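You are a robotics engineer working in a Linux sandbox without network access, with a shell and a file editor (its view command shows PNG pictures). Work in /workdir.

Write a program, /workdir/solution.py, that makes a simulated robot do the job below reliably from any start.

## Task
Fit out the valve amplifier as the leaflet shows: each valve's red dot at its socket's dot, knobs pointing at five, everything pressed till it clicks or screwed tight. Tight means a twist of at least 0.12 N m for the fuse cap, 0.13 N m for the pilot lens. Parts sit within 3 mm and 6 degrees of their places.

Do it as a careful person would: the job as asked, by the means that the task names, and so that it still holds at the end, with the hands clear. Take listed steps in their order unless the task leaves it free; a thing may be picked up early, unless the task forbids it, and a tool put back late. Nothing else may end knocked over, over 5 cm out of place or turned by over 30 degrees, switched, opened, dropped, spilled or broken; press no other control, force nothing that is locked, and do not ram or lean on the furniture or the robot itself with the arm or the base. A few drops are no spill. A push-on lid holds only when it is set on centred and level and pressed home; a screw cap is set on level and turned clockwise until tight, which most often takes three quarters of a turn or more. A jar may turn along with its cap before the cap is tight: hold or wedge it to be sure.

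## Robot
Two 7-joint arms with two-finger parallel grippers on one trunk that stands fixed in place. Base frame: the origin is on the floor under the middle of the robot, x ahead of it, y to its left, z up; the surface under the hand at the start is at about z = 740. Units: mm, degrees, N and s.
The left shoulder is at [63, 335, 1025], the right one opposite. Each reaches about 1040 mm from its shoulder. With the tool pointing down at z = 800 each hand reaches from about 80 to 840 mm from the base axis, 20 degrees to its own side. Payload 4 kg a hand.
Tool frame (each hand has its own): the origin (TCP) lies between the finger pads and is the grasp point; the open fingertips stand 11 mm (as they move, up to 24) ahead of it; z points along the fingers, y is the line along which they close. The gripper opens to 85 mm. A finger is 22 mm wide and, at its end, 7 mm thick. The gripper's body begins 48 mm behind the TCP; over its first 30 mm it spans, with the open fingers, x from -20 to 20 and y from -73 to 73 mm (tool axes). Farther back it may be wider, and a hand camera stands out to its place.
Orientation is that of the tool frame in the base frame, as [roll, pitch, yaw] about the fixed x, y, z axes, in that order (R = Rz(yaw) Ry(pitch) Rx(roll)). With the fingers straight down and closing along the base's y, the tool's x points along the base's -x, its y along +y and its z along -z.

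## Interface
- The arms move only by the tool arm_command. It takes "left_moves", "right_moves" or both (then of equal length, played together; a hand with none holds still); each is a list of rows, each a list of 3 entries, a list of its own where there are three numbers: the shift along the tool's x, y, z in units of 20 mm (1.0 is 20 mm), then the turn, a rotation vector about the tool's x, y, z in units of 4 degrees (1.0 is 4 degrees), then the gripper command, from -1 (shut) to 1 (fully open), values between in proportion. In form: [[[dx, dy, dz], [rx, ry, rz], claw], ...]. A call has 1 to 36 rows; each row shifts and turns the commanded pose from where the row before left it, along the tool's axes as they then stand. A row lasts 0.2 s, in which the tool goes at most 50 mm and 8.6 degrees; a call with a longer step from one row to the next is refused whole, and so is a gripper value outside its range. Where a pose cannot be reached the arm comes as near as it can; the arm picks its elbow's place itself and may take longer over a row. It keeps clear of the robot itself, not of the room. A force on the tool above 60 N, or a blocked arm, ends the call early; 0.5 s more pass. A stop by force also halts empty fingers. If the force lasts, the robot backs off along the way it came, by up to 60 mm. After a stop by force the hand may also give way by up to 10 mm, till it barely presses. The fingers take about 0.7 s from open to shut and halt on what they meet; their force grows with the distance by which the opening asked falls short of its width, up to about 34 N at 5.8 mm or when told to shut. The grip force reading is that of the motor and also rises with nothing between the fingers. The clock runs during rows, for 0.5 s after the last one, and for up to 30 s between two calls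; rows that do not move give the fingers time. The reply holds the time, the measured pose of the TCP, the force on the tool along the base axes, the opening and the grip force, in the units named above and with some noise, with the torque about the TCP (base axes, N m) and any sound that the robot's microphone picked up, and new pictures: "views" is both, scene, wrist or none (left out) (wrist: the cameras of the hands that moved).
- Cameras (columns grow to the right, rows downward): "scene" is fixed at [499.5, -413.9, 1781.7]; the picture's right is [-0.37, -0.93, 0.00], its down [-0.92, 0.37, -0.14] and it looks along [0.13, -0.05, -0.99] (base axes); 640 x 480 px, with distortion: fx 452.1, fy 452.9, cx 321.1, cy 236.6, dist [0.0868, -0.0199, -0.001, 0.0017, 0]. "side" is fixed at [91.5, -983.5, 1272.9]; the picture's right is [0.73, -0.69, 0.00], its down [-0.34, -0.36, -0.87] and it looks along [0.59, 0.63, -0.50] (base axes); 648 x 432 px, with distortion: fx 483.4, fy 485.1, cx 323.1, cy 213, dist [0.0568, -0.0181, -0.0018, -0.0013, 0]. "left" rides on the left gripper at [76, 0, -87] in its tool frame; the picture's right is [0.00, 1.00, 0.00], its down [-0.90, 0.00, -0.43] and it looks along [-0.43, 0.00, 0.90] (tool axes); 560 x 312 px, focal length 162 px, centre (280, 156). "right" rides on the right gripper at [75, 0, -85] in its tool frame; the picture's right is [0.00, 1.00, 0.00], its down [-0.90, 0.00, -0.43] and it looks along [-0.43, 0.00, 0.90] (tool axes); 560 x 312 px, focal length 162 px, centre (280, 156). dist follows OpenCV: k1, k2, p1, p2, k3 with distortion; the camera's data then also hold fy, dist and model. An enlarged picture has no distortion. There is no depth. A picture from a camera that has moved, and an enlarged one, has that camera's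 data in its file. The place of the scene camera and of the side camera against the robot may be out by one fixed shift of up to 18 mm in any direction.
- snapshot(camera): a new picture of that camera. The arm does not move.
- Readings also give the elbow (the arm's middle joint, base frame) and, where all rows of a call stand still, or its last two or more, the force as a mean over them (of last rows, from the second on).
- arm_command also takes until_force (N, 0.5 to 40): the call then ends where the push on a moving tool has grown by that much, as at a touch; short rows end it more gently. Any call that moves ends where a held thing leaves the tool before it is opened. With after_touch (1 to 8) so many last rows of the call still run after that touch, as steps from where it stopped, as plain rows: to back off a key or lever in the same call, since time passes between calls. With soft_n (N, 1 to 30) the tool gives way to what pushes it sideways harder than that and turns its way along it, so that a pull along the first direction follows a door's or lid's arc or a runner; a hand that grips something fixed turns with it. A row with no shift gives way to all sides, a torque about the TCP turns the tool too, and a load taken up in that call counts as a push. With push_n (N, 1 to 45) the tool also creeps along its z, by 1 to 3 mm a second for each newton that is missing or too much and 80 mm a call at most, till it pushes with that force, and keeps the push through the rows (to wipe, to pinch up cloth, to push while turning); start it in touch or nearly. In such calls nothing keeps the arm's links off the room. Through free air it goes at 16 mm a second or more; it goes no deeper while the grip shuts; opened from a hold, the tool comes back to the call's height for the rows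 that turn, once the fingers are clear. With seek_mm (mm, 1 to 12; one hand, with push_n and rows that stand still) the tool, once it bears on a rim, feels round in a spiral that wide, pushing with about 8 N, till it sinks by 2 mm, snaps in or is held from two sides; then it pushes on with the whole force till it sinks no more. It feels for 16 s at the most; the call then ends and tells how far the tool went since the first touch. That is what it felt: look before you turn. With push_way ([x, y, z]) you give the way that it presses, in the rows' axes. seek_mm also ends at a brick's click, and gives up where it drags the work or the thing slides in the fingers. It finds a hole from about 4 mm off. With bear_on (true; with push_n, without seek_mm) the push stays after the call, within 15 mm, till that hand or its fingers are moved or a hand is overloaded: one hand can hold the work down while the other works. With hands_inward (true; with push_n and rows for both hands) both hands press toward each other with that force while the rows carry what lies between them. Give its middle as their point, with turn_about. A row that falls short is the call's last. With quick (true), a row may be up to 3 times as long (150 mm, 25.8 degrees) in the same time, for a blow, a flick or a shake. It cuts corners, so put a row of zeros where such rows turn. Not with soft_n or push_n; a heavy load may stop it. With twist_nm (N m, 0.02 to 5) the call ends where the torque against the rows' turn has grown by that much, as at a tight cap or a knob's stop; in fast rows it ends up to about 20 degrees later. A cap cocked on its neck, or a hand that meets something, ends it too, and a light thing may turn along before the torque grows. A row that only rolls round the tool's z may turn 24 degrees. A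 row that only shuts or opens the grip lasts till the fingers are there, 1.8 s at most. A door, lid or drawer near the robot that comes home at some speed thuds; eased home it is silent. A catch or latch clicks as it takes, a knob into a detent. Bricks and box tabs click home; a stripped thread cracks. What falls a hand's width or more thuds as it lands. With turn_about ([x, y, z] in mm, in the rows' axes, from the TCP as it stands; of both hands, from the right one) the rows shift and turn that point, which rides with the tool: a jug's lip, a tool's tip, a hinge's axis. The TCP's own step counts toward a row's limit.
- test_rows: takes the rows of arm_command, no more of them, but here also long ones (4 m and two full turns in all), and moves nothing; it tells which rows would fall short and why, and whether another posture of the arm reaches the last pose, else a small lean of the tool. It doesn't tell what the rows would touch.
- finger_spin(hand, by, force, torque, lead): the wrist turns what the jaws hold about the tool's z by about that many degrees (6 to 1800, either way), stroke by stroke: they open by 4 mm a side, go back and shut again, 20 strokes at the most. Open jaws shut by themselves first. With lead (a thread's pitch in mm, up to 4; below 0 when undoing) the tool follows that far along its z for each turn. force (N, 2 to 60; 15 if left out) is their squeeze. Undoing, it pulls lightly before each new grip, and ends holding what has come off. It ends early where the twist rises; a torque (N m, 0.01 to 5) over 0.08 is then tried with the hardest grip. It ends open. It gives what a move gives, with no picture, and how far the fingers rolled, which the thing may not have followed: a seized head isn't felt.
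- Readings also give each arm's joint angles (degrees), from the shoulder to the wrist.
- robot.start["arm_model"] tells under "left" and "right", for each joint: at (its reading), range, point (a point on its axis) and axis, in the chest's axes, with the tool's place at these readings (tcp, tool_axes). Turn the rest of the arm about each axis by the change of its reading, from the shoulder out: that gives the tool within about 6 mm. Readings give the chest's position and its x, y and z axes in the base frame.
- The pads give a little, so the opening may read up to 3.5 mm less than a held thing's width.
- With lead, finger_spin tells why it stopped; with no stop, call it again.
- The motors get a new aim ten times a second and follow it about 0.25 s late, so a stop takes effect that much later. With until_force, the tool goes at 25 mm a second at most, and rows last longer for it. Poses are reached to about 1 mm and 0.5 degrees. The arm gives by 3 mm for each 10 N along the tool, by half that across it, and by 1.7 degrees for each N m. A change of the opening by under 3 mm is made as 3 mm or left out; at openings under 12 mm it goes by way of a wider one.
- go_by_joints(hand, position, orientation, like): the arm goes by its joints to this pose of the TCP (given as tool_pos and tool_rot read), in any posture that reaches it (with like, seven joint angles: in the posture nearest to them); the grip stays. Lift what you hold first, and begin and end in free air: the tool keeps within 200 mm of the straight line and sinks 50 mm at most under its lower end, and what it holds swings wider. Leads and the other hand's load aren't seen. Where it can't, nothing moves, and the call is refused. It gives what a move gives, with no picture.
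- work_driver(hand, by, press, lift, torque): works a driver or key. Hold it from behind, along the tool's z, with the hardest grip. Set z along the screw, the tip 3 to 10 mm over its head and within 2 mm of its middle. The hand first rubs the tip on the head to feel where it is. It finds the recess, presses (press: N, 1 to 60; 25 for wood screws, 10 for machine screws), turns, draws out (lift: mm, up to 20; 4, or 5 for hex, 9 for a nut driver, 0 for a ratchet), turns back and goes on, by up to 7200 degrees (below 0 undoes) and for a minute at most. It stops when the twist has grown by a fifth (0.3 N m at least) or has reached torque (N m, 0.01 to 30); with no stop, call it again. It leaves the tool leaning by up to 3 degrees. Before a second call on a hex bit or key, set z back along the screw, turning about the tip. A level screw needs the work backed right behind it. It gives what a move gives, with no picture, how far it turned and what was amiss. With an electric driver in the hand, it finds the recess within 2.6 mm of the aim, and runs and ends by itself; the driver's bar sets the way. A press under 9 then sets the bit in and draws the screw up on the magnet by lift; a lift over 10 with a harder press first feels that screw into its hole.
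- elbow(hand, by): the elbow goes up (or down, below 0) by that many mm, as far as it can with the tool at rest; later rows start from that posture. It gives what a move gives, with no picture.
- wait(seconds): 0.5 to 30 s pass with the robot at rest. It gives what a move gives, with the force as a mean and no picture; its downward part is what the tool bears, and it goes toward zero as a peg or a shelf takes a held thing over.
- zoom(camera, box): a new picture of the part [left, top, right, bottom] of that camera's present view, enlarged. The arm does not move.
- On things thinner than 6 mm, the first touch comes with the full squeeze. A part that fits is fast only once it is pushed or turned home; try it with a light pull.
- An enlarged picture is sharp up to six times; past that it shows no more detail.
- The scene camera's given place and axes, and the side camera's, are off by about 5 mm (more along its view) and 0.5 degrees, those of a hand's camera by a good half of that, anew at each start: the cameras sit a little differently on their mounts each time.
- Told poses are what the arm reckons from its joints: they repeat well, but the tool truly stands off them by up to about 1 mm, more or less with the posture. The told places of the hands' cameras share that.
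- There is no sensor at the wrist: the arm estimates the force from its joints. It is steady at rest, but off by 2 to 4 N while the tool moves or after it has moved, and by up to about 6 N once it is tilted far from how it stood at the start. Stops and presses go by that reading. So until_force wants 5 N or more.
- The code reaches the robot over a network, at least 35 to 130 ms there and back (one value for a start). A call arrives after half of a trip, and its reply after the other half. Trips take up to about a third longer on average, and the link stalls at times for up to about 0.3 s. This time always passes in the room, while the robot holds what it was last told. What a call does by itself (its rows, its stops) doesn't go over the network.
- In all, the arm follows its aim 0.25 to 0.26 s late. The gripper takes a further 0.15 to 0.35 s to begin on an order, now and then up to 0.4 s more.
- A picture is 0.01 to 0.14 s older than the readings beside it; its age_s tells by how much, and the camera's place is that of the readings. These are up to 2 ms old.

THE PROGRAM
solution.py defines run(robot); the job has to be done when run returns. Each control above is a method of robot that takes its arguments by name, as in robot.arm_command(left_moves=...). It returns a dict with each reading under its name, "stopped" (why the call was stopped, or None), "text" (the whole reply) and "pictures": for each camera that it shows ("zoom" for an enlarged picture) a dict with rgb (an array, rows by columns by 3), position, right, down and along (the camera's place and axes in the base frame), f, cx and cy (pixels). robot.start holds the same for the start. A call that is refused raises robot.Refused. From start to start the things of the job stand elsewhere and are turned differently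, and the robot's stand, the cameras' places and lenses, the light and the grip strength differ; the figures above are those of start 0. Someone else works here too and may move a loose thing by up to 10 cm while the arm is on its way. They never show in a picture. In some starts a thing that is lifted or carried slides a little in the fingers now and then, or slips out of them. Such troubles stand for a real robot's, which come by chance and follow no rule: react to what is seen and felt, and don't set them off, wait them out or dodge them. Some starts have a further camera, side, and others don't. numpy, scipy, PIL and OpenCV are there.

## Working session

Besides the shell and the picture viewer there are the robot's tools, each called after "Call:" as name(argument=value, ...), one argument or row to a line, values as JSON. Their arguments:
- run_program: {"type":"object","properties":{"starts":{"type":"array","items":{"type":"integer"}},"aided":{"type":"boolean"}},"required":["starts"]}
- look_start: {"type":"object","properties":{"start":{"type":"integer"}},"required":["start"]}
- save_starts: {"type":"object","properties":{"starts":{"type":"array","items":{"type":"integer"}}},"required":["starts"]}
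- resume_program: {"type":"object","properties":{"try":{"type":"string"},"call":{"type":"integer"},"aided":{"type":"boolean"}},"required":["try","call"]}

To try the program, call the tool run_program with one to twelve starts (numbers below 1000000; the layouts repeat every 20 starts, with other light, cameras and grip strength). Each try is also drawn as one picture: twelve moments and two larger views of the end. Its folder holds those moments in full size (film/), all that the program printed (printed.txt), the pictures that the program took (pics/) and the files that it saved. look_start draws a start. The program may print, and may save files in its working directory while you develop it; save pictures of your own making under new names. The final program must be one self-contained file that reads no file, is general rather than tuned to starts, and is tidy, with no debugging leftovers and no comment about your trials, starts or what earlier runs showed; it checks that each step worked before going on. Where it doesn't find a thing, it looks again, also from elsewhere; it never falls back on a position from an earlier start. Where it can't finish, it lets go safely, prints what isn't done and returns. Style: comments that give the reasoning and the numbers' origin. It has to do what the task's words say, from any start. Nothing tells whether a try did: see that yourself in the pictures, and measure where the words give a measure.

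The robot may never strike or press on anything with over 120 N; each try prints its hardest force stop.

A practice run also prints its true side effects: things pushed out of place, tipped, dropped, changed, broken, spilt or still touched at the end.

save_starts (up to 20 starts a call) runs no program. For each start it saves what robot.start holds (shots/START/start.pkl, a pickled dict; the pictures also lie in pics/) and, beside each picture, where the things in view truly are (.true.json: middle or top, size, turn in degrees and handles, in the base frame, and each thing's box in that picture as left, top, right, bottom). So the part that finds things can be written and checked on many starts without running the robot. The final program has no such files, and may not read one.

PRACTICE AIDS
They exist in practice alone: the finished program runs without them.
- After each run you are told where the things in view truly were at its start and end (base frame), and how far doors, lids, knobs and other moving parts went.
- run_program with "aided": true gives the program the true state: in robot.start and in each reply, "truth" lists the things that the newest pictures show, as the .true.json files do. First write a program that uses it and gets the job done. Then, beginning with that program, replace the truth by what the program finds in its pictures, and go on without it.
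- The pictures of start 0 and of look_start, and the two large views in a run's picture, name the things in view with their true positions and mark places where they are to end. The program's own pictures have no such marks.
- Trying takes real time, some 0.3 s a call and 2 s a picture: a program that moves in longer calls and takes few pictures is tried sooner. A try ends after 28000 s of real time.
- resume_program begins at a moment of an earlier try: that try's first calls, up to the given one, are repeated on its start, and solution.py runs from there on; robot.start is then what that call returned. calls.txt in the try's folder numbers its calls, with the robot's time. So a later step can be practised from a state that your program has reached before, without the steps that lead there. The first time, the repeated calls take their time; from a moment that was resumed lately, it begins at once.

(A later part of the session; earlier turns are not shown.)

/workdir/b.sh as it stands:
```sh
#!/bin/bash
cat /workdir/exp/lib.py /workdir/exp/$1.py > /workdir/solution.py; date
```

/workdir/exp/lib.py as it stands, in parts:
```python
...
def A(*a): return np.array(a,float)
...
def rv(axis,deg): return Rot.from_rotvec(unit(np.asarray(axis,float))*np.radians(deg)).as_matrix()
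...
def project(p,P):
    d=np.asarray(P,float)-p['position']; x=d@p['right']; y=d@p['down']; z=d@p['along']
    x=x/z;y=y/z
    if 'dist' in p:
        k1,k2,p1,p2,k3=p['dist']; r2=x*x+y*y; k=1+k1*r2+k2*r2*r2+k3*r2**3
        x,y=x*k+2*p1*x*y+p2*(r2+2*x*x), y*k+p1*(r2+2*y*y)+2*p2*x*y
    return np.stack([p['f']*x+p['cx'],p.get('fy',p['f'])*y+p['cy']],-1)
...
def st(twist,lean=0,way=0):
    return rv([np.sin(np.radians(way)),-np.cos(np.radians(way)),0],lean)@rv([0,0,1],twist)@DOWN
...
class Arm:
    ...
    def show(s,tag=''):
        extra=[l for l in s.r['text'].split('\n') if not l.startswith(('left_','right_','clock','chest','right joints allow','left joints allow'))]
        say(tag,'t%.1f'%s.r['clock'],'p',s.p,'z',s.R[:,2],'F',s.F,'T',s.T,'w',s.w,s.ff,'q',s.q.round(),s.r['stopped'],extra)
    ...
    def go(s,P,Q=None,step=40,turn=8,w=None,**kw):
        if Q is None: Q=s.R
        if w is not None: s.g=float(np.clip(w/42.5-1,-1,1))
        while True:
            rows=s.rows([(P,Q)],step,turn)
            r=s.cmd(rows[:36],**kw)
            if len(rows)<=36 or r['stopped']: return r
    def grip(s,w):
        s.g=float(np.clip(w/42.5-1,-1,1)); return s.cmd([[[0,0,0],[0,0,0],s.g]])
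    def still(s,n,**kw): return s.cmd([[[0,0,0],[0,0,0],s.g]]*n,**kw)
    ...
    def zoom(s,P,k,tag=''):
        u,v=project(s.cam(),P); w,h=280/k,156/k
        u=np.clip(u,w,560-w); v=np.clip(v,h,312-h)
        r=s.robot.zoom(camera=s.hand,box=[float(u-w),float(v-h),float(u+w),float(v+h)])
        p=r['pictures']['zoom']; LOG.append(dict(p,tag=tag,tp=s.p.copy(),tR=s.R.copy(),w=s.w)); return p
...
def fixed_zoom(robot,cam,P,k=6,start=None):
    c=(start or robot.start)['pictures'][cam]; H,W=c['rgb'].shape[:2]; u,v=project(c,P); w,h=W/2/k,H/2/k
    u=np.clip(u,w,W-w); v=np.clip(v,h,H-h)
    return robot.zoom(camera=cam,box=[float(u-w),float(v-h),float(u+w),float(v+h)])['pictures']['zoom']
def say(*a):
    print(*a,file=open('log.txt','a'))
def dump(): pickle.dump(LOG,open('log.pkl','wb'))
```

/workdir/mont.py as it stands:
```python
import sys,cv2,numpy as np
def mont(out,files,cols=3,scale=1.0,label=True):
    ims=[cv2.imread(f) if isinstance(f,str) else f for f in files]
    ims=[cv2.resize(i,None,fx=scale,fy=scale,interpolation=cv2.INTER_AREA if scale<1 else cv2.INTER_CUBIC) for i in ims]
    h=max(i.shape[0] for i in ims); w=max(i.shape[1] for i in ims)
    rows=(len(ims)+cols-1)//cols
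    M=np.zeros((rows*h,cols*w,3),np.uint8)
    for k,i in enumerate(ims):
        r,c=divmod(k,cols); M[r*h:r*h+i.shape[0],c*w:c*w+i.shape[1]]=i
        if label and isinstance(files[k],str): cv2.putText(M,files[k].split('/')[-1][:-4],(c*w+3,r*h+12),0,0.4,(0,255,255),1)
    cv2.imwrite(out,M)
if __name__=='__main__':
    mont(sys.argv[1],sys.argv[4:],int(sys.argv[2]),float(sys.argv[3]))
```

View /workdir/v/a.png

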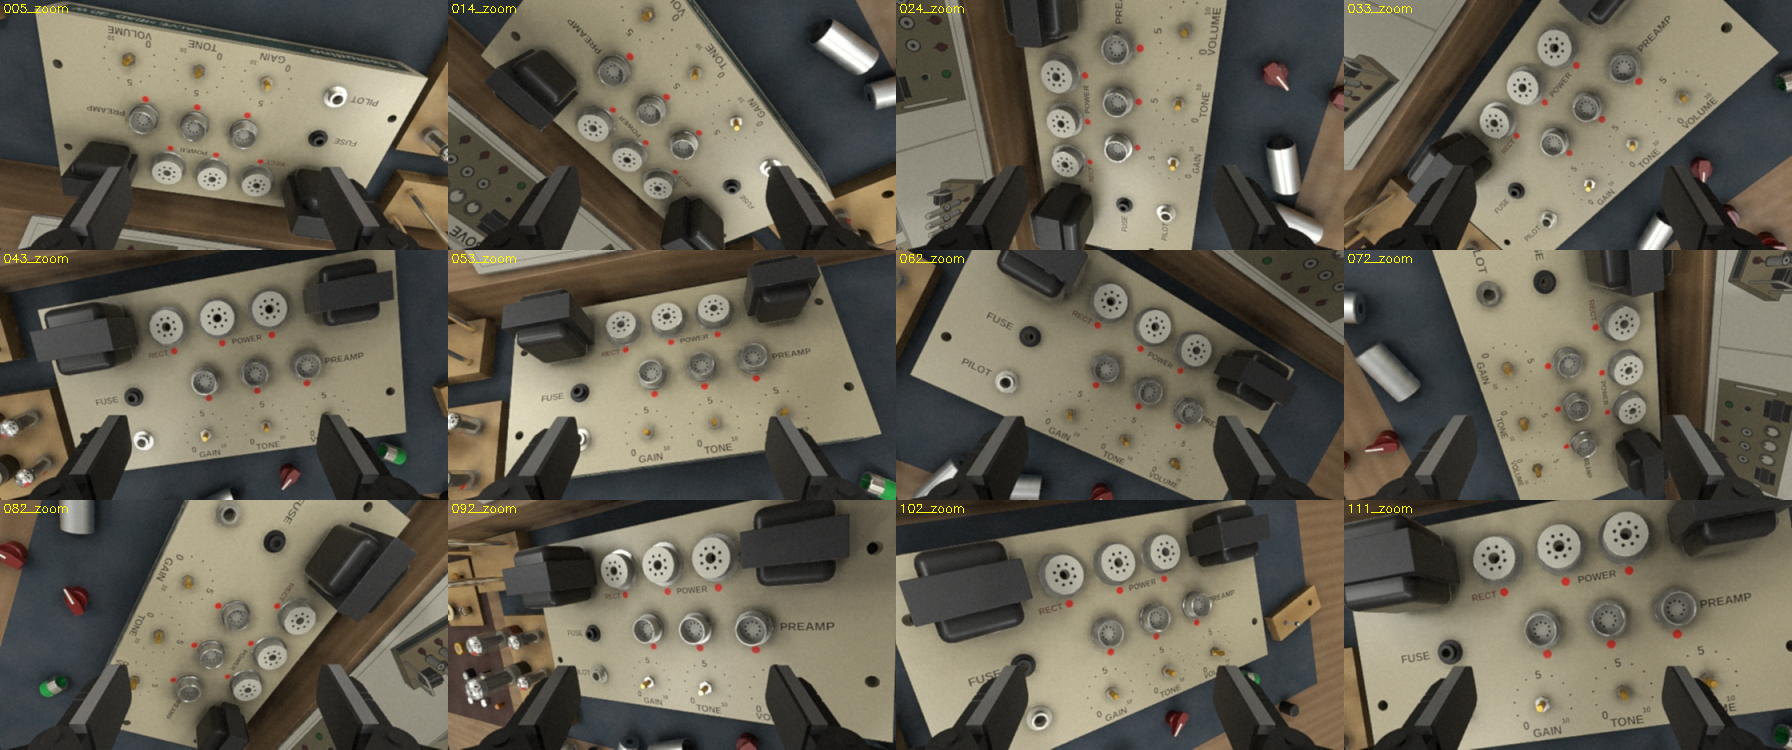

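```bash
cd /workdir; cat > exp/ba.py <<'E'
import sys; sys.path.insert(0,'exp'); sys.path.insert(0,'.')
from lib import *
from scipy.optimize import least_squares
def reds(rgb):
    f=rgb.astype(np.float32); r,g,b=f[...,0],f[...,1],f[...,2]
    s=(r-g)/(r+g+10)
    n,lab,stt,cen=cv2.connectedComponentsWithStats(((s>0.3)&(r>110)).astype(np.uint8))
    out=[]
    for i in range(1,n):
        x,y,w,h,a=stt[i]
        if a<12 or x<2 or y<2 or x+w>rgb.shape[1]-2 or y+h>rgb.shape[0]-2 or a<0.6*w*h: continue
        m=cv2.dilate((lab==i).astype(np.uint8),np.ones((5,5)))>0
        ring=(cv2.dilate(m.astype(np.uint8),np.ones((5,5)))>0)&~m
        d=r-g; lo=np.median(d[ring]); hi=np.percentile(d[lab==i],70)
        wt=np.clip((d-lo)/(hi-lo),0,1)*m; Y,X=np.indices(s.shape)
        out.append(((wt*X).sum()/wt.sum(),(wt*Y).sum()/wt.sum(),wt.sum()))
    return np.array(out).reshape(-1,3)
def fix(p,x):
    M=np.stack([p['right'],p['down'],p['along']],1); u,_,vt=np.linalg.svd(M); M=u@vt
    q=dict(p); q['position']=p['position']+M@x[:3]; M=M@Rot.from_rotvec(x[3:6]/100).as_matrix(); q['right'],q['down'],q['along']=M.T
    return q
def back(p,uv,z):
    uv=np.asarray(uv,float); d=p['along']+((uv[...,:1]-p['cx'])/p['f'])*p['right']+((uv[...,1:2]-p['cy'])/p['f'])*p['down']
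    return p['position']+d*((z-p['position'][2])/d[...,2:3])
if __name__=='__main__':
    L=pickle.load(open('runs/005_start0/log.pkl','rb'))
    print([ (p['tR'].T@(p['position']-p['tp'])).round(2) for p in L[::14]])
    print(L[0]['tR'].T@L[0]['along'],L[0]['tR'].T@L[0]['right'],L[0]['f'],L[0]['cx'],L[0]['cy'],L[1]['f'],L[1]['cx'],L[1]['cy'])
    p=L[0]; D=back(p,reds(p['rgb'])[:,:2],785); print(D)
    D=D[(D[:,0]>690)&(D[:,1]<-400)]; D=D[np.lexsort((D[:,1],(D[:,0]/30).round()))]
    obs=[]
    for k,p in enumerate(L):
        for u in reds(p['rgb']):
            d=np.linalg.norm(back(p,u[:2],785)-D,axis=1)
            if d.min()<12: obs.append((k,d.argmin(),u[:2]))
    for off in (0,0.5):
      def res(x):
        C=[fix(p,x) for p in L]; P=x[6:].reshape(-1,3)
        return np.concatenate([(project(C[k],P[j])-u-off)/C[k]['f']*np.linalg.norm(P[j]-C[k]['position']) for k,j,u in obs])
      s=least_squares(res,np.r_[np.zeros(6),D.ravel()],loss='soft_l1',f_scale=0.3)
      print(off,s.x[:6],s.x[6:].reshape(-1,3),len(obs),s.fun.std())
      r=s.fun.reshape(-1,2); ks=np.array([o[0] for o in obs])
      print(np.array([r[ks//7==v].mean(0) for v in range(12)]).T, np.array([r[ks//7==v].std(0).max() for v in range(12)]))
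      print('chassis vs detail',r[ks%7==0].mean(0),r[ks%7!=0].mean(0))
    np.save('exp/he0.npy',s.x)
E
python3 exp/ba.py
```

```text
[array([ 75.48,   0.06, -84.48]), array([ 75.62,   0.03, -84.01]), array([ 75.41,   0.33, -84.14]), array([ 75.01,   0.38, -84.15]), array([ 75.33,  -0.3 , -84.03]), array([ 75.25,  -0.04, -84.33])]
[-0.43 -0.    0.9 ] [0. 1. 0.] 356.5 280.1 157.5 971.4 330.4 6.1
[[ 718.89 -572.97  785.  ]
 [ 718.74 -521.09  785.  ]
 [ 718.57 -469.15  785.  ]
 [ 774.28 -543.94  785.  ]
 [ 774.19 -492.96  785.  ]
 [ 774.07 -441.91  785.  ]]
0 [  0.13   1.43 -10.56   0.29  -0.24   0.49] [[ 714.19 -574.24  793.5 ]
 [ 714.31 -522.14  793.53]
 [ 714.47 -470.06  793.45]
 [ 769.84 -545.33  793.54]
 [ 769.95 -494.24  793.56]
 [ 770.09 -443.17  793.53]] 194 0.1653220511910374
[[ 0.03  0.03 -0.09 -0.1   0.03  0.25 -0.06 -0.01  0.08 -0.06 -0.08  0.07]
 [-0.11  0.08  0.12 -0.13  0.19 -0.04  0.14  0.13 -0.15 -0.09 -0.1   0.04]] [0.14 0.15 0.16 0.12 0.12 0.16 0.14 0.14 0.15 0.11 0.1  0.14]
chassis vs detail [0.15 0.16] [-0.08 -0.09]
0.5 [  0.04   1.33 -11.13   0.34  -0.29   0.48] [[ 714.16 -574.39  793.54]
 [ 714.28 -522.21  793.52]
 [ 714.43 -470.02  793.47]
 [ 769.91 -545.44  793.57]
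 [ 770.02 -494.25  793.58]
 [ 770.13 -443.1   793.62]] 194 0.1156316051829945
[[ 0.02  0.02 -0.11 -0.11  0.03  0.25 -0.06 -0.02  0.07 -0.04 -0.08  0.06]
 [-0.11  0.08  0.1  -0.15  0.19 -0.05  0.14  0.12 -0.15 -0.07 -0.1   0.04]] [0.05 0.04 0.04 0.03 0.03 0.05 0.04 0.02 0.03 0.07 0.08 0.04]
chassis vs detail [-0.01 -0.01] [0.01 0.  ]
```

```bash
cd /workdir; cat > exp/ba2.py <<'E'
from ba import *
L=pickle.load(open('runs/005_start0/log.pkl','rb'))
x0=np.load('exp/he0.npy'); D=x0[6:].reshape(-1,3)
obs=[]
for k,p in enumerate(L):
    for u in reds(p['rgb']):
        d=np.linalg.norm(back(fix(p,x0),u[:2]+.5,793.5)-D,axis=1)
        if d.min()<3: obs.append((k,d.argmin(),u[:2]+.5))
def res(x):
    C=[dict(fix(p,x),f=p['f']*(1+x[-1]/100)) for p in L]; P=x[6:-1].reshape(-1,3)
    return np.concatenate([(project(C[k],P[j])-u)/C[k]['f']*np.linalg.norm(P[j]-C[k]['position']) for k,j,u in obs])
s=least_squares(res,np.r_[x0,0]); print(s.x,s.fun.std()); print(np.sqrt(np.diag(np.linalg.inv(s.jac.T@s.jac)))*0.15*4)
# ortho pictures
from mont import mont
def ortho(p,x0_,x1,y0,y1,z,s):
    xs=np.arange(x1,x0_,-s); ys=np.arange(y1,y0,-s)
    X,Y=np.meshgrid(xs,ys,indexing='ij')
    uv=(project(p,np.stack([X,Y,np.full_like(X,z,dtype=float)],-1))-.5).astype(np.float32)
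    return cv2.remap(p['rgb'],uv[...,0],uv[...,1],cv2.INTER_LINEAR)
ims=np.array([ortho(fix(p,x0),620,860,-690,-290,793.5,.25) for p in L]).astype(np.float32)
ims[ims.sum(-1)==0]=np.nan
M=np.nan_to_num(np.nanmedian(ims[[i for i in range(len(L)) if i%7==0 or i%7>4]],0)).astype(np.uint8)[:,:,::-1].copy()
for x in range(620,861,20): cv2.putText(M,str(x),(0,int((860-x)*4)+4),0,.4,(0,255,255)); M[min(959,int((860-x)*4)),30:45]=255
for y in range(-680,-290,20): cv2.putText(M,str(y),(int((-290-y)*4)-15,12),0,.4,(0,255,255)); M[15:30,int((-290-y)*4)]=255
cv2.imwrite('v/a.png',M)
E
PYTHONPATH=exp python3 exp/ba2.py 2>&1 | grep -v -i warn
```

```text
Traceback (most recent call last):
  File "/workdir/exp/ba2.py", line 1, in <module>
    from ba import *
  File "/workdir/exp/ba.py", line 2, in <module>
    from lib import *
  File "/workdir/exp/lib.py", line 1, in <module>
    import numpy as np, cv2, time, os, pickle
ModuleNotFoundError: No module named 'cv2'
```

View /workdir/v/a.png

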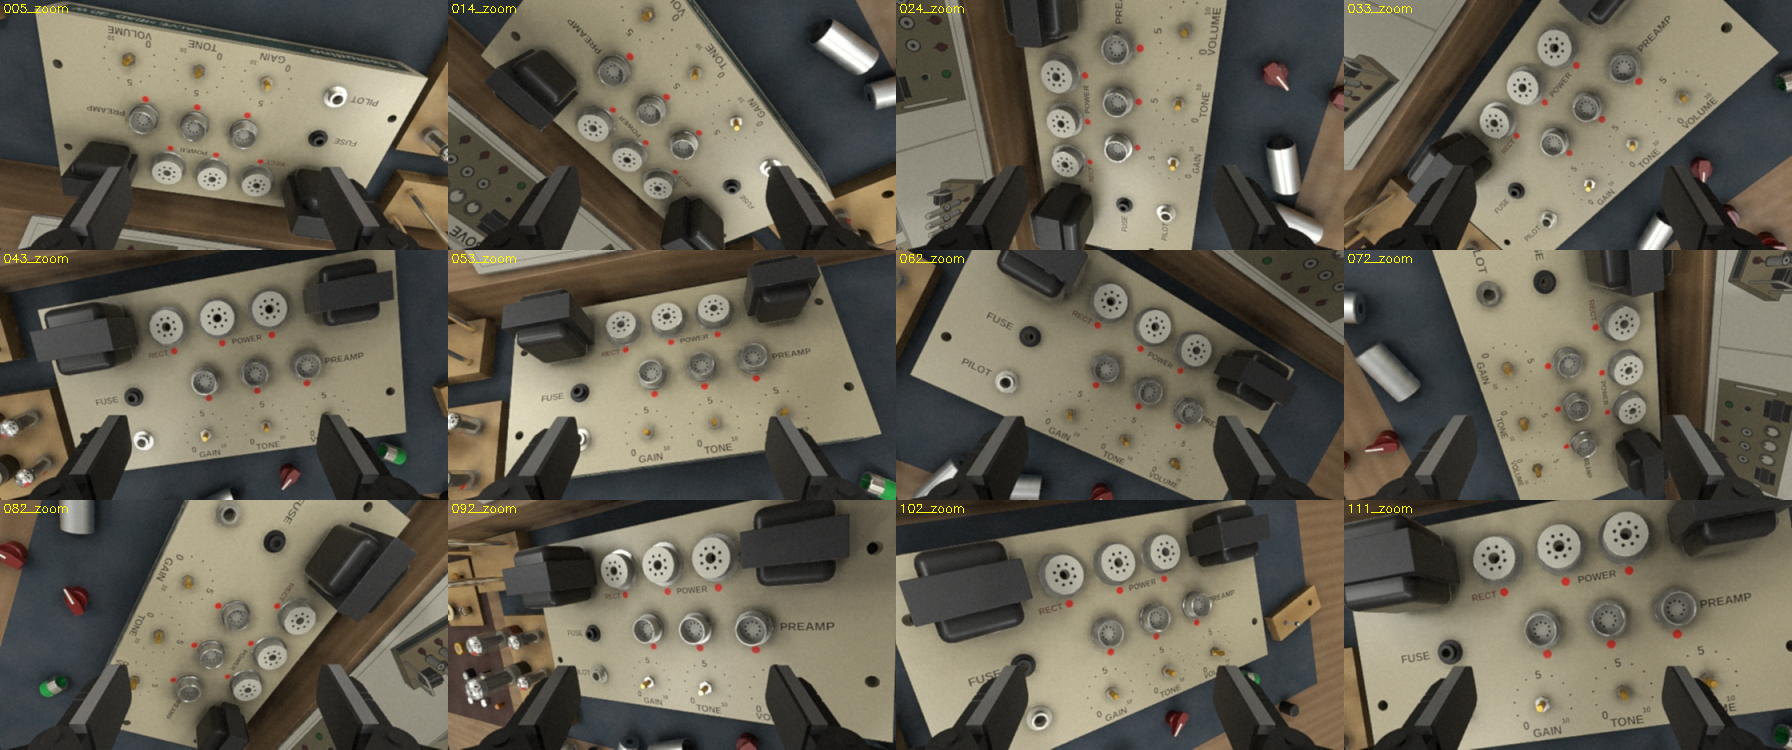

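```bash
cd /workdir; rm v/a.png; python3 exp/ba2.py 2>&1 | grep -v -i warn
```

```text
(no output)
```

View /workdir/v/a.png

```text
The path /workdir/v/a.png does not exist. Please provide a valid path.
```

```bash
cd /workdir; python3 - <<'E'
s=open('exp/ba2.py').read()
a=s.index('ims=np.array'); b=s.index('for x in range(620')
s=s[:a]+'''def med(ps,*g):
    ims=np.array([ortho(fix(p,x0),*g) for p in ps]); ok=(ims.max(-1)>0).sum(0)
    ims.sort(0); idx=np.clip(len(ps)-1-ok//2,0,len(ps)-1)
    return np.take_along_axis(ims,idx[None,:,:,None],0)[0][:,:,::-1].copy()
M=med([L[i] for i in range(len(L)) if i%7==0 or i%7>4],620,860,-690,-290,793.5,.25)
'''+s[b:]
open('exp/ba2.py','w').write(s)
E
python3 exp/ba2.py 2>&1
```

```text
[  -0.01    1.35  -11.18    0.34   -0.27    0.45  714.13 -574.57  793.6   714.24 -522.28  793.56  714.37 -469.98  793.5   769.99 -545.54  793.62  770.1  -494.24  793.61  770.2  -442.98  793.65
   -0.22] 0.11548789178753935
[0.69 0.58 3.2  0.19 0.23 0.83 0.82 1.79 0.56 0.54 0.73 0.41 0.54 0.46 0.39 0.9  1.21 0.47 0.76 0.34 0.39 0.81 1.12 0.44 1.83]
```

View /workdir/v/a.png

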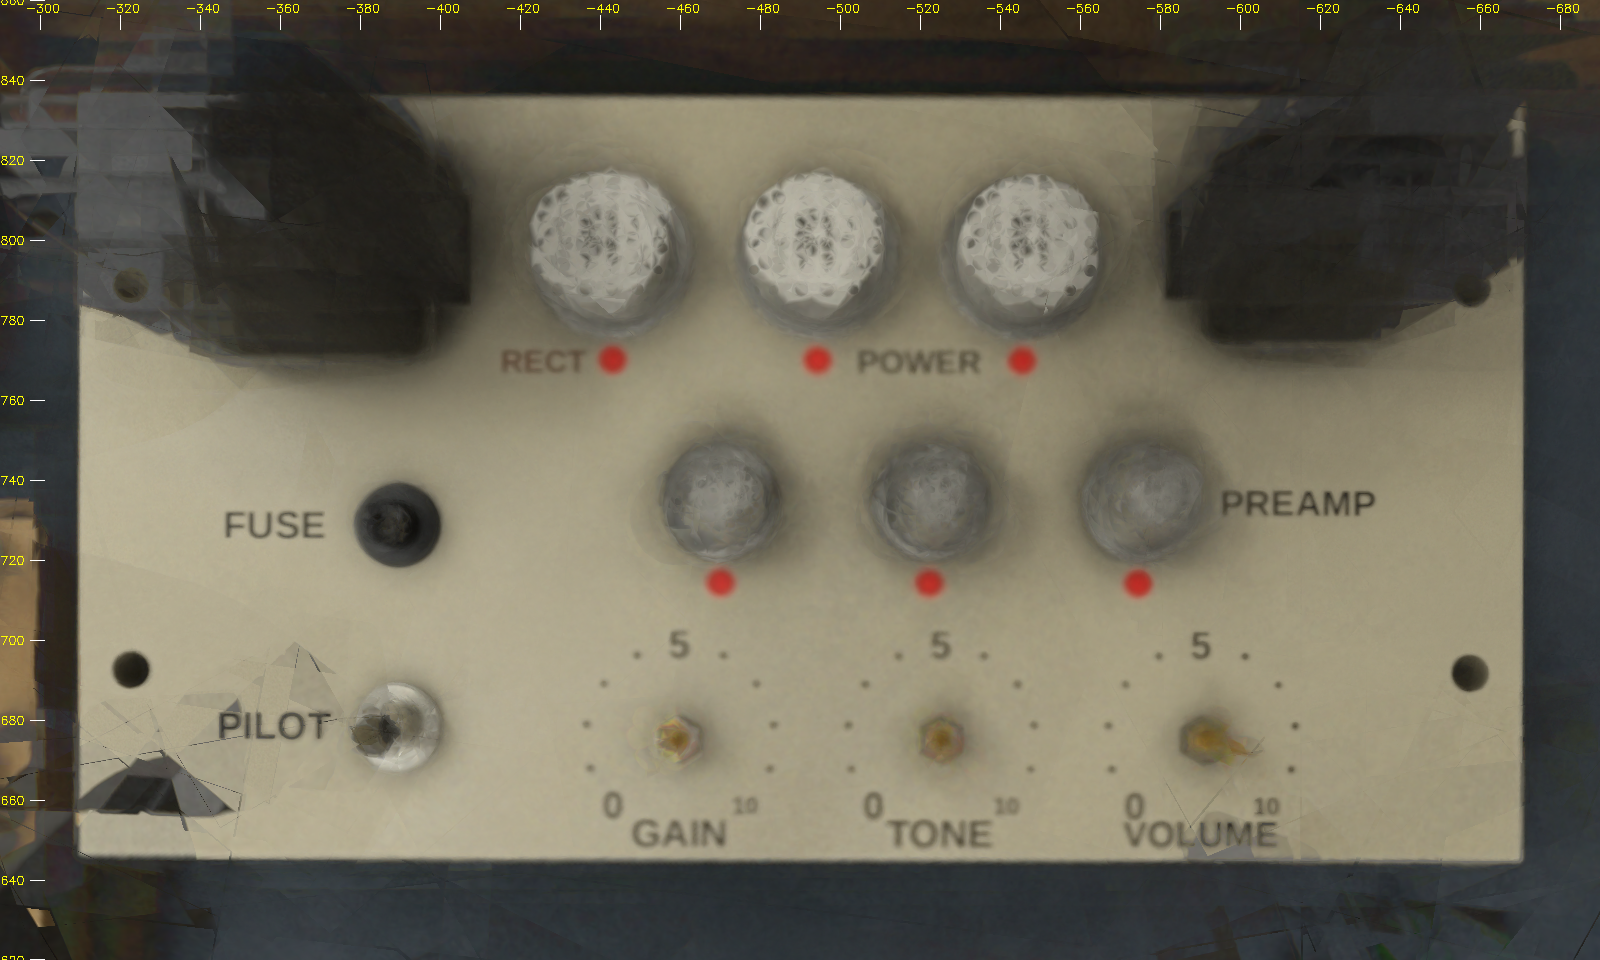

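```bash
cd /workdir; cat > exp/circ.py <<'E'
from ba import *
from scipy.ndimage import map_coordinates, gaussian_filter
from scipy.optimize import minimize
L=pickle.load(open('runs/005_start0/log.pkl','rb')); x0=np.load('exp/he0.npy')
C=[fix(p,x0) for k,p in enumerate(L) if k%7]
for c in C:
    g=gaussian_filter(np.sqrt(c['rgb'].astype(np.float32).mean(-1)),1.0); c['gy'],c['gx']=np.gradient(g)
th=np.linspace(0,2*np.pi,60,endpoint=False); E=np.stack([np.cos(th),np.sin(th),0*th],1)
def score(x,cs):
    s=0
    for c in cs:
        uv=project(c,x[:3]+x[3]*E)-.5; t=np.roll(uv,1,0)-np.roll(uv,-1,0); t/=np.linalg.norm(t,axis=1)[:,None]
        g=map_coordinates(c['gx'],uv.T[::-1],order=1)*t[:,1]-map_coordinates(c['gy'],uv.T[::-1],order=1)*t[:,0]
        s+=np.tanh(np.abs(g)/0.4).mean()
    return -s/len(cs)
def loc(P): return rv([0,0,1],0.13)@(P-A(740.8,-490.1,793.5))/1.003
def fit(name,x,y,zs,rs):
    cs=[c for c in C if (lambda u:40<u[0]<520 and 40<u[1]<272)(project(c,A(x,y,800)))][:14]
    res=[]
    for z in zs:
        for r in rs:
            for dx in (-1,0,1): res.append((score(A(x+dx,y,793.5+z,r),cs),x+dx,z,r))
    res.sort(); out=[]
    for s,x1,z,r in res[:12]:
        if any(abs(z-o[0])<2.5 and abs(r-o[1])<.9 for o in out): continue
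        x1=A(x1,y,793.5+z,r); m=minimize(score,x1,args=(cs,),method='Nelder-Mead',options=dict(initial_simplex=x1+np.vstack([np.zeros(4),np.eye(4)*.4]),xatol=.02,fatol=1e-3))
        out.append((z,r)); print(name,len(cs),loc(m.x[:3]),'r %.2f s %.2f'%(m.x[3],-m.fun))
        if len(out)>=3: break
fit('oct',799,-494.1,np.arange(8,22,1.5),np.arange(15,18,.5))
fit('oct hole',799,-494.1,np.arange(8,22,1.5),np.arange(3.5,6,.5))
fit('oct0',799,-443,np.arange(10,18,1.5),np.arange(15,18,.5))
fit('oct2',799,-545.3,np.arange(10,18,1.5),np.arange(15,18,.5))
fit('nov',736,-522.2,np.arange(6,22,1.5),np.arange(10.5,15,.5))
fit('nov0',736,-470,np.arange(8,18,1.5),np.arange(11,14,.5))
fit('nov2',736,-574.3,np.arange(8,18,1.5),np.arange(11,14,.5))
fit('fuse',729,-389.5,np.arange(0,18,1.5),np.arange(3,11.5,.5))
fit('pilot',679,-389.5,np.arange(0,18,1.5),np.arange(3,11.5,.5))
fit('pot',675.5,-525.2,np.arange(8,24,1.5),np.arange(2.5,4,.5))
fit('hole',692.5,-322.6,[0],[4.5]);fit('hole',692,-657.4,[0],[4.5]);fit('hole',788.5,-657.6,[0],[4.5]);fit('hole',789,-322.4,[0],[4.5])
print([loc(d) for d in x0[6:].reshape(-1,3)])
E
time python3 exp/circ.py
```

```text
oct 14 [54.57 -4.01 12.75] r 16.45 s 0.90
oct 14 [54.57 -4.01 12.76] r 16.45 s 0.90
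oct hole 14 [54.58 -4.01 12.72] r 4.44 s 1.00
oct hole 14 [54.58 -4.01 12.73] r 4.43 s 1.00
oct hole 14 [56.47 -4.88 13.05] r 5.83 s 0.59
oct0 9 [54.49 46.87 12.98] r 16.39 s 0.80
oct0 9 [54.51 46.88 12.93] r 16.38 s 0.80
oct2 11 [ 54.57 -55.01  12.61] r 16.43 s 0.89
oct2 11 [ 54.73 -54.94  12.53] r 16.48 s 0.90
oct2 11 [ 54.73 -54.94  12.54] r 16.48 s 0.90
nov 14 [ -6.26 -32.65  14.59] r 11.88 s 0.80
nov 14 [ -6.4  -31.98  14.19] r 11.41 s 0.82
nov0 14 [-6.2  19.41 14.24] r 11.78 s 0.80
nov0 14 [-6.45 20.11 14.35] r 11.38 s 0.82
nov2 10 [ -6.11 -84.39  14.33] r 11.81 s 0.75
nov2 10 [ -6.31 -84.11  14.89] r 11.61 s 0.73
fuse 14 [-12.28 100.2    7.61] r 3.78 s 0.95
fuse 14 [-12.21 100.     1.03] r 10.73 s 0.96
fuse 14 [-12.35  99.96   8.07] r 6.32 s 0.76
pilot 14 [-62.5   99.85   8.49] r 5.30 s 0.82
pilot 14 [-62.4   99.9    1.57] r 10.95 s 0.71
pilot 14 [-61.24  99.13   8.8 ] r 6.18 s 0.65
pot 14 [-65.2  -35.05  14.96] r 2.54 s 0.67
pot 14 [-65.36 -35.04  13.41] r 3.17 s 0.63
pot 14 [-65.32 -35.15   8.18] r 3.23 s 0.50
hole 9 [-48.23 167.43  -0.99] r 4.63 s 0.85
hole 5 [ -48.36 -167.15   -0.33] r 4.58 s 0.97
hole 3 [  47.25 -167.07    0.29] r 4.60 s 0.53
hole 6 [ 47.22 167.03   0.4 ] r 4.71 s 0.46
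[array([-26.37, -84.1 ,   0.04]), array([-26.37, -32.07,   0.02]), array([-26.34,  19.96,  -0.03]), array([ 29.15, -55.11,   0.07]), array([29.14, -4.07,  0.08]), array([29.14, 46.92,  0.12])]
real	0m17.897s
user	0m16.677s
sys	0m0.975s
```

```bash
cd /workdir
cat >> exp/lib.py <<'E'
UP=A(0,0,1)
def tip(w): return 11+np.sqrt(57.15**2-(w/2-5.5)**2)-43.5
def ch(u,v,h=0): return A(740.4,-490.1,793.5)+rv(UP,-0.13)@A(u,v,h)
def pose(G,R,w,back=10): return np.asarray(G,float)-R[:,2]*(tip(w)-back)
def settle(a,P,R):
    a.go(P,R); a.go(P,R)
def pick(a,G,R,w,back=10,gap=12,lift=60,hi=950):
    P=pose(G,R,w,back)
    a.go(A(a.p[0],a.p[1],max(a.p[2],hi)))
    a.go(A(P[0],P[1],hi),R,w=w+gap); a.go(P+UP*35,R); a.go(P,R,step=15); a.go(P,R); a.show('at')
    a.grip(0); a.show('shut'); a.zoom(G,3,'held')
    a.go(P+UP*lift,R,step=15); a.show('lifted'); a.zoom(G+UP*lift,3,'held')
def carry(a,P,R,hi=980):
    a.go(A(a.p[0],a.p[1],max(a.p[2],hi))); a.go(A(P[0],P[1],max(hi,P[2])),R); a.go(P,R,step=25); a.go(P,R); a.show('above')
def push(a,n,rows=10,**kw):
    a.still(rows,push_n=n,push_way=list(map(float,a.R.T@-UP)),**kw); a.show('push %s %s'%(n,kw))
def leave(a,w):
    a.grip(w); a.show('open'); a.go(a.p+UP*60,step=20)
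E
cat > exp/e3.py <<'E'
def run(robot):
    a=Arm(robot); a.go(A(550,-400,1030),st(170))
    jobs=[('rect',(717,-192,834),86,31,-65,ch(55,47,12.8),24),('pow',(657,-192,848),100,31,-130,ch(55,-4,12.8),24),
          ('pre',(717,-248,810),56,21,-120,ch(-6,20,14.3),18),('pre',(657,-248,810),56,21,-45,ch(-6,-32,14.3),18)]
    for name,top,Lg,w,yaw,S,dn in jobs:
        say('---',name)
        way=0; R1=st(180+way,16,way); R0=rv(UP,yaw+90)@R1
        pick(a,A(*top)-UP*dn,R0,w,gap=10)
        G=S+UP*(Lg-dn)
        carry(a,pose(G+UP*4,R1,w),R1); a.zoom(S,4,'above'); fixed_zoom(robot,'side',S+UP*30)
        a.go(a.p-UP*25,R1,step=2,until_force=6); a.show('touch'); fixed_zoom(robot,'side',S+UP*30)
        push(a,15); push(a,30); fixed_zoom(robot,'side',S+UP*30)
        leave(a,w+10)
    dump()
E
./b.sh e3
```

```text
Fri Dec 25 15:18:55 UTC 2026
```

Call:
run_program(
  starts=[0],
)

```text
start 0: the program ran to its end; ended at 117 s after 89 calls; force stops 0; side effects: none; picture: runs/006_start0/film.png
truly, at the start (base frame, mm): glass fuse middle [659.0, -757.0, 760.0], turned -74.0 degrees; pilot bulb middle [451.0, -705.0, 752.0], turned -8.0 degrees; guard rail middle [805.0, -179.0, 814.0], turned 0.0 degrees; guard rail middle [853.0, -179.0, 814.0], turned 0.0 degrees; rectifier valve middle [717.0, -192.0, 791.0], turned -65.0 degrees; power valve middle [657.0, -192.0, 798.0], turned -130.0 degrees; power valve middle [488.0, -140.0, 756.0], turned 52.0 degrees; preamp valve middle [717.0, -248.0, 782.0], turned -120.0 degrees; shield can middle [535.0, -373.0, 754.0], turned -19.0 degrees; preamp valve middle [657.0, -248.0, 782.0], turned -45.0 degrees; shield can middle [504.0, -288.0, 754.0], turned 133.0 degrees; preamp valve middle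 [522.0, -233.0, 750.0], turned 163.0 degrees; shield can middle [559.0, -447.0, 754.0], turned 109.0 degrees; pointer knob middle [519.0, -527.0, 750.0], turned 77.0 degrees; pointer knob middle [586.0, -546.0, 750.0], turned 45.0 degrees; pointer knob middle [466.0, -533.0, 750.0], turned -35.0 degrees
truly, at the end (base frame, mm): glass fuse middle [659.0, -757.0, 760.0], turned -74.0 degrees; pilot bulb middle [451.0, -705.0, 752.0], turned -8.0 degrees; guard rail middle [805.0, -179.0, 814.0], turned 0.0 degrees; guard rail middle [853.0, -179.0, 814.0], turned 0.0 degrees; rectifier valve middle [797.0, -443.0, 839.0], turned -98.0 degrees; power valve middle [797.0, -494.0, 845.0], turned -91.0 degrees; power valve middle [488.0, -140.0, 756.0], turned 52.0 degrees; preamp valve middle [734.0, -470.0, 823.0], turned -75.0 degrees; shield can middle [535.0, -373.0, 754.0], turned -19.0 degrees; preamp valve middle [735.0, -522.0, 823.0], turned -100.0 degrees; shield can middle [504.0, -288.0, 754.0], turned 133.0 degrees; preamp valve middle [522.0, -233.0, 750.0], turned 163.0 degrees; shield can middle [559.0, -447.0, 754.0], turned 109.0 degrees; pointer knob middle [519.0, -527.0, 750.0], turned 77.0 degrees; pointer knob middle [586.0, -546.0, 750.0], turned 45.0 degrees; pointer knob middle [466.0, -533.0, 750.0], turned -35.0 degrees
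```

```bash
cd /workdir; R=$(ls -d runs/* | tail -1); cat $R/log.txt | cut -c1-400; python3 mont.py v/a.png 6 0.5 $(ls $R/pics/*zoom*.png)
```

```text
--- rect
at t12.8 p [ 713.3 -193.6  822.6] z [ 0.25  0.12 -0.96] F [0.2 0.9 0. ] T [-0.28 -0.13  0.05] w 41.2 0.0 q [  4.  51. -12.  73.   8.  41.  10.] None []
shut t14.3 p [ 713.3 -193.7  822.8] z [ 0.25  0.12 -0.96] F [0.1 0.7 0.3] T [-0.27 -0.13  0.05] w 28.9 33.9 q [  4.  51. -12.  73.   8.  41.  10.] None []
lifted t16.1 p [ 713.1 -193.1  883.6] z [ 0.25  0.11 -0.96] F [ 0.7  0.8 -1.2] T [-0.3  -0.01 -0.36] w 28.9 33.6 q [  4.  47. -12.  70.   7.  49.  10.] None []
above t21.8 p [ 791.9 -442.8  886.4] z [ 0.28  0.01 -0.96] F [ 0.1  0.8 -0.8] T [-0.33 -0.33 -0.07] w 28.9 33.8 q [-13.  57.  -8.  47.   4.  61.   8.] None []
touch t24.2 p [ 791.2 -443.   879.1] z [ 0.28  0.   -0.96] F [0.4 1.7 1.2] T [-0.39 -0.13  0.05] w 28.9 33.7 q [-13.  57.  -7.  48.   4.  60.   8.] stopped in row 7 (right hand): the force on the tool changed by as much as was asked; the commanded pose now lies on the row's line, as far along as the tool got ["stopped in row 7 (right hand): the force on the tool changed by as much as was asked; th
push 15 {} t27.0 p [ 792.6 -442.9  874.5] z [ 0.28  0.   -0.96] F [-2.4  1.3 14.9] T [-0.27  0.3   0.06] w 28.9 33.9 q [-13.  57.  -7.  48.   4.  58.   8.] None []
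push 30 {} t29.6 p [ 794.3 -443.1  869.8] z [ 0.3   0.   -0.96] F [-10.7   3.   30.1] T [-0.4   0.04  0.06] w 28.9 33.5 q [-13.  57.  -7.  50.   4.  57.   8.] None ['heard: snap']
open t31.9 p [ 794.1 -443.2  869.7] z [ 0.3   0.   -0.95] F [-0.5  1.3  1.4] T [-0.49 -0.12  0.03] w 41.2 0.1 q [-13.  57.  -7.  50.   4.  56.   8.] None []
--- pow
at t40.1 p [ 654.4 -189.6  837.3] z [ 0.22 -0.18 -0.96] F [-1.3  1.2 -0.8] T [-0.64 -0.31  0.17] w 41.2 0.0 q [ 26.  47.  11.  79.   8.  47. -64.] None []
shut t41.4 p [ 654.4 -189.6  837.6] z [ 0.22 -0.18 -0.96] F [-1.3  1.2 -0.5] T [-0.67 -0.31  0.16] w 31.9 34.0 q [ 26.  46.  11.  79.   8.  47. -64.] None []
lifted t43.1 p [ 653.7 -189.6  896.8] z [ 0.21 -0.18 -0.96] F [ 0.4  1.6 -1.6] T [-0.45 -0.17 -0.1 ] w 31.9 34.0 q [ 26.  42.  11.  75.   7.  55. -62.] None []
above t49.4 p [ 791.6 -493.9  900.3] z [ 0.27 -0.   -0.96] F [-0.3  1.6 -0.7] T [-0.59 -0.12 -0.23] w 31.9 33.6 q [-16.  58.  -4.  41.   0.  66.  14.] None []
touch t51.8 p [ 792.2 -494.1  893.6] z [ 0.27  0.   -0.96] F [0.3 1.1 0.9] T [-0.47 -0.27 -0.05] w 31.9 33.7 q [-16.  59.  -5.  41.  -0.  65.  14.] stopped in row 7 (right hand): the force on the tool changed by as much as was asked; the commanded pose now lies on the row's line, as far along as the tool got ["stopped in row 7 (right hand): the force on the tool changed by as much as was asked; th
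push 15 {} t54.5 p [ 793.  -494.1  888.9] z [ 0.28  0.   -0.96] F [-2.6  3.1 14.4] T [-0.47 -0.08 -0.14] w 31.9 34.2 q [-16.  59.  -5.  42.  -0.  63.  14.] None []
push 30 {} t57.2 p [ 794.6 -494.2  884.4] z [ 0.3   0.   -0.95] F [-6.7  3.9 29.1] T [-0.31  0.17 -0.03] w 31.9 33.6 q [-16.  58.  -5.  44.  -0.  61.  14.] None ['heard: snap']
open t59.4 p [ 794.4 -494.3  884.3] z [ 0.3   0.   -0.95] F [ 0.3  1.5 -0.2] T [-0.51 -0.04 -0.01] w 41.6 0.1 q [-16.  58.  -5.  45.  -0.  60.  14.] None []
--- pre
at t66.9 p [ 713.8 -245.5  806. ] z [ 0.24 -0.14 -0.96] F [-0.9  1.6 -0.1] T [-0.55  0.02 -0.09] w 31.5 0.1 q [ 17.  53.  10.  72.   4.  44. -45.] None []
shut t68.2 p [ 713.8 -245.7  805.9] z [ 0.24 -0.14 -0.96] F [-0.3  2.2  0.2] T [-0.63  0.08 -0.13] w 21.3 33.6 q [ 17.  52.  10.  72.   4.  44. -44.] None []
lifted t69.9 p [ 713.8 -245.5  866.4] z [ 0.24 -0.14 -0.96] F [ 0.6  0.9 -0.4] T [-0.52  0.05 -0.12] w 20.7 33.5 q [ 17.  48.  10.  69.   4.  51. -44.] None []
above t77.8 p [ 729.3 -471.6  861.6] z [ 0.28 -0.   -0.96] F [0.2 1.9 0.5] T [-0.55 -0.03 -0.1 ] w 20.3 33.7 q [-15.  49.  -3.  67.  -1.  48.  14.] None []
touch t80.7 p [ 730.3 -470.3  852.3] z [ 0.27  0.01 -0.96] F [0.6 2.4 1.3] T [-0.29 -0.08 -0.08] w 20.3 33.8 q [-16.  50.  -4.  67.  -2.  47.  15.] stopped in row 10 (right hand): the force on the tool changed by as much as was asked; the commanded pose now lies on the row's line, as far along as the tool got ["stopped in row 10 (right hand): the force on the tool changed by as much as was asked; 
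push 15 {} t83.5 p [ 730.3 -470.3  849.3] z [ 0.28  0.   -0.96] F [-4.2  6.5 14.3] T [-0.45  0.19 -0.12] w 20.3 33.8 q [-16.  50.  -4.  67.  -2.  47.  15.] None []
push 30 {} t86.1 p [ 730.8 -469.9  846. ] z [ 0.29  0.   -0.96] F [-10.    6.3  29.6] T [-0.28  0.28  0.04] w 20.3 33.7 q [-16.  51.  -4.  68.  -2.  45.  15.] None ['heard: snap']
open t88.8 p [ 730.7 -470.   846. ] z [ 0.29  0.   -0.96] F [-0.2  2.   0.6] T [-0.45  0.04  0.02] w 31.2 0.1 q [-16.  50.  -4.  68.  -2.  45.  15.] None []
--- pre
at t96.3 p [ 655.  -251.1  806.2] z [ 0.2   0.19 -0.96] F [0.9 1.1 0.3] T [-0.53 -0.12 -0.03] w 31.2 0.0 q [ -8.  48. -17.  86.   3.  35.  40.] None []
shut t97.5 p [ 654.9 -251.1  806.5] z [ 0.2   0.19 -0.96] F [0.8 1.2 0.6] T [-0.53 -0.12 -0.04] w 20.7 34.2 q [ -8.  48. -17.  86.   3.  35.  40.] None []
lifted t99.2 p [ 654.  -250.8  865.8] z [ 0.19  0.19 -0.96] F [ 1.   1.3 -0.5] T [-0.28  0.11 -0.05] w 20.7 34.0 q [ -8.  43. -18.  83.   2.  44.  40.] None []
above t105.6 p [ 730.4 -522.3  863.1] z [ 0.27  0.   -0.96] F [-0.2  1.6  0.1] T [-0.57 -0.06  0.13] w 20.7 34.2 q [-20.  52.  -4.  62.  -2.  52.  20.] None []
touch t108.4 p [ 731.1 -521.9  852.8] z [ 0.27  0.   -0.96] F [0.  1.5 1.8] T [-0.38 -0.12  0.  ] w 20.7 33.2 q [-20.  52.  -4.  62.  -2.  50.  20.] stopped in row 9 (right hand): the force on the tool changed by as much as was asked; the commanded pose now lies on the row's line, as far along as the tool got ["stopped in row 9 (right hand): the force on the tool changed by as much as was asked; t
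push 15 {} t111.2 p [ 730.8 -522.3  850. ] z [ 0.28  0.01 -0.96] F [-4.8  2.3 15.3] T [-0.24  0.19  0.01] w 20.7 34.0 q [-21.  52.  -4.  63.  -2.  50.  20.] None []
push 30 {} t113.8 p [ 731.5 -522.1  846.4] z [ 0.29  0.   -0.96] F [-12.4   4.1  30.5] T [-0.22  0.12 -0.01] w 20.3 33.7 q [-20.  52.  -4.  64.  -2.  48.  20.] None ['heard: snap']
open t116.0 p [ 731.3 -522.   846.4] z [ 0.29  0.   -0.96] F [-1.1  1.6  0.4] T [-0.36 -0.24 -0.06] w 31.2 0.1 q [-21.  52.  -5.  64.  -2.  48.  20.] None []
```

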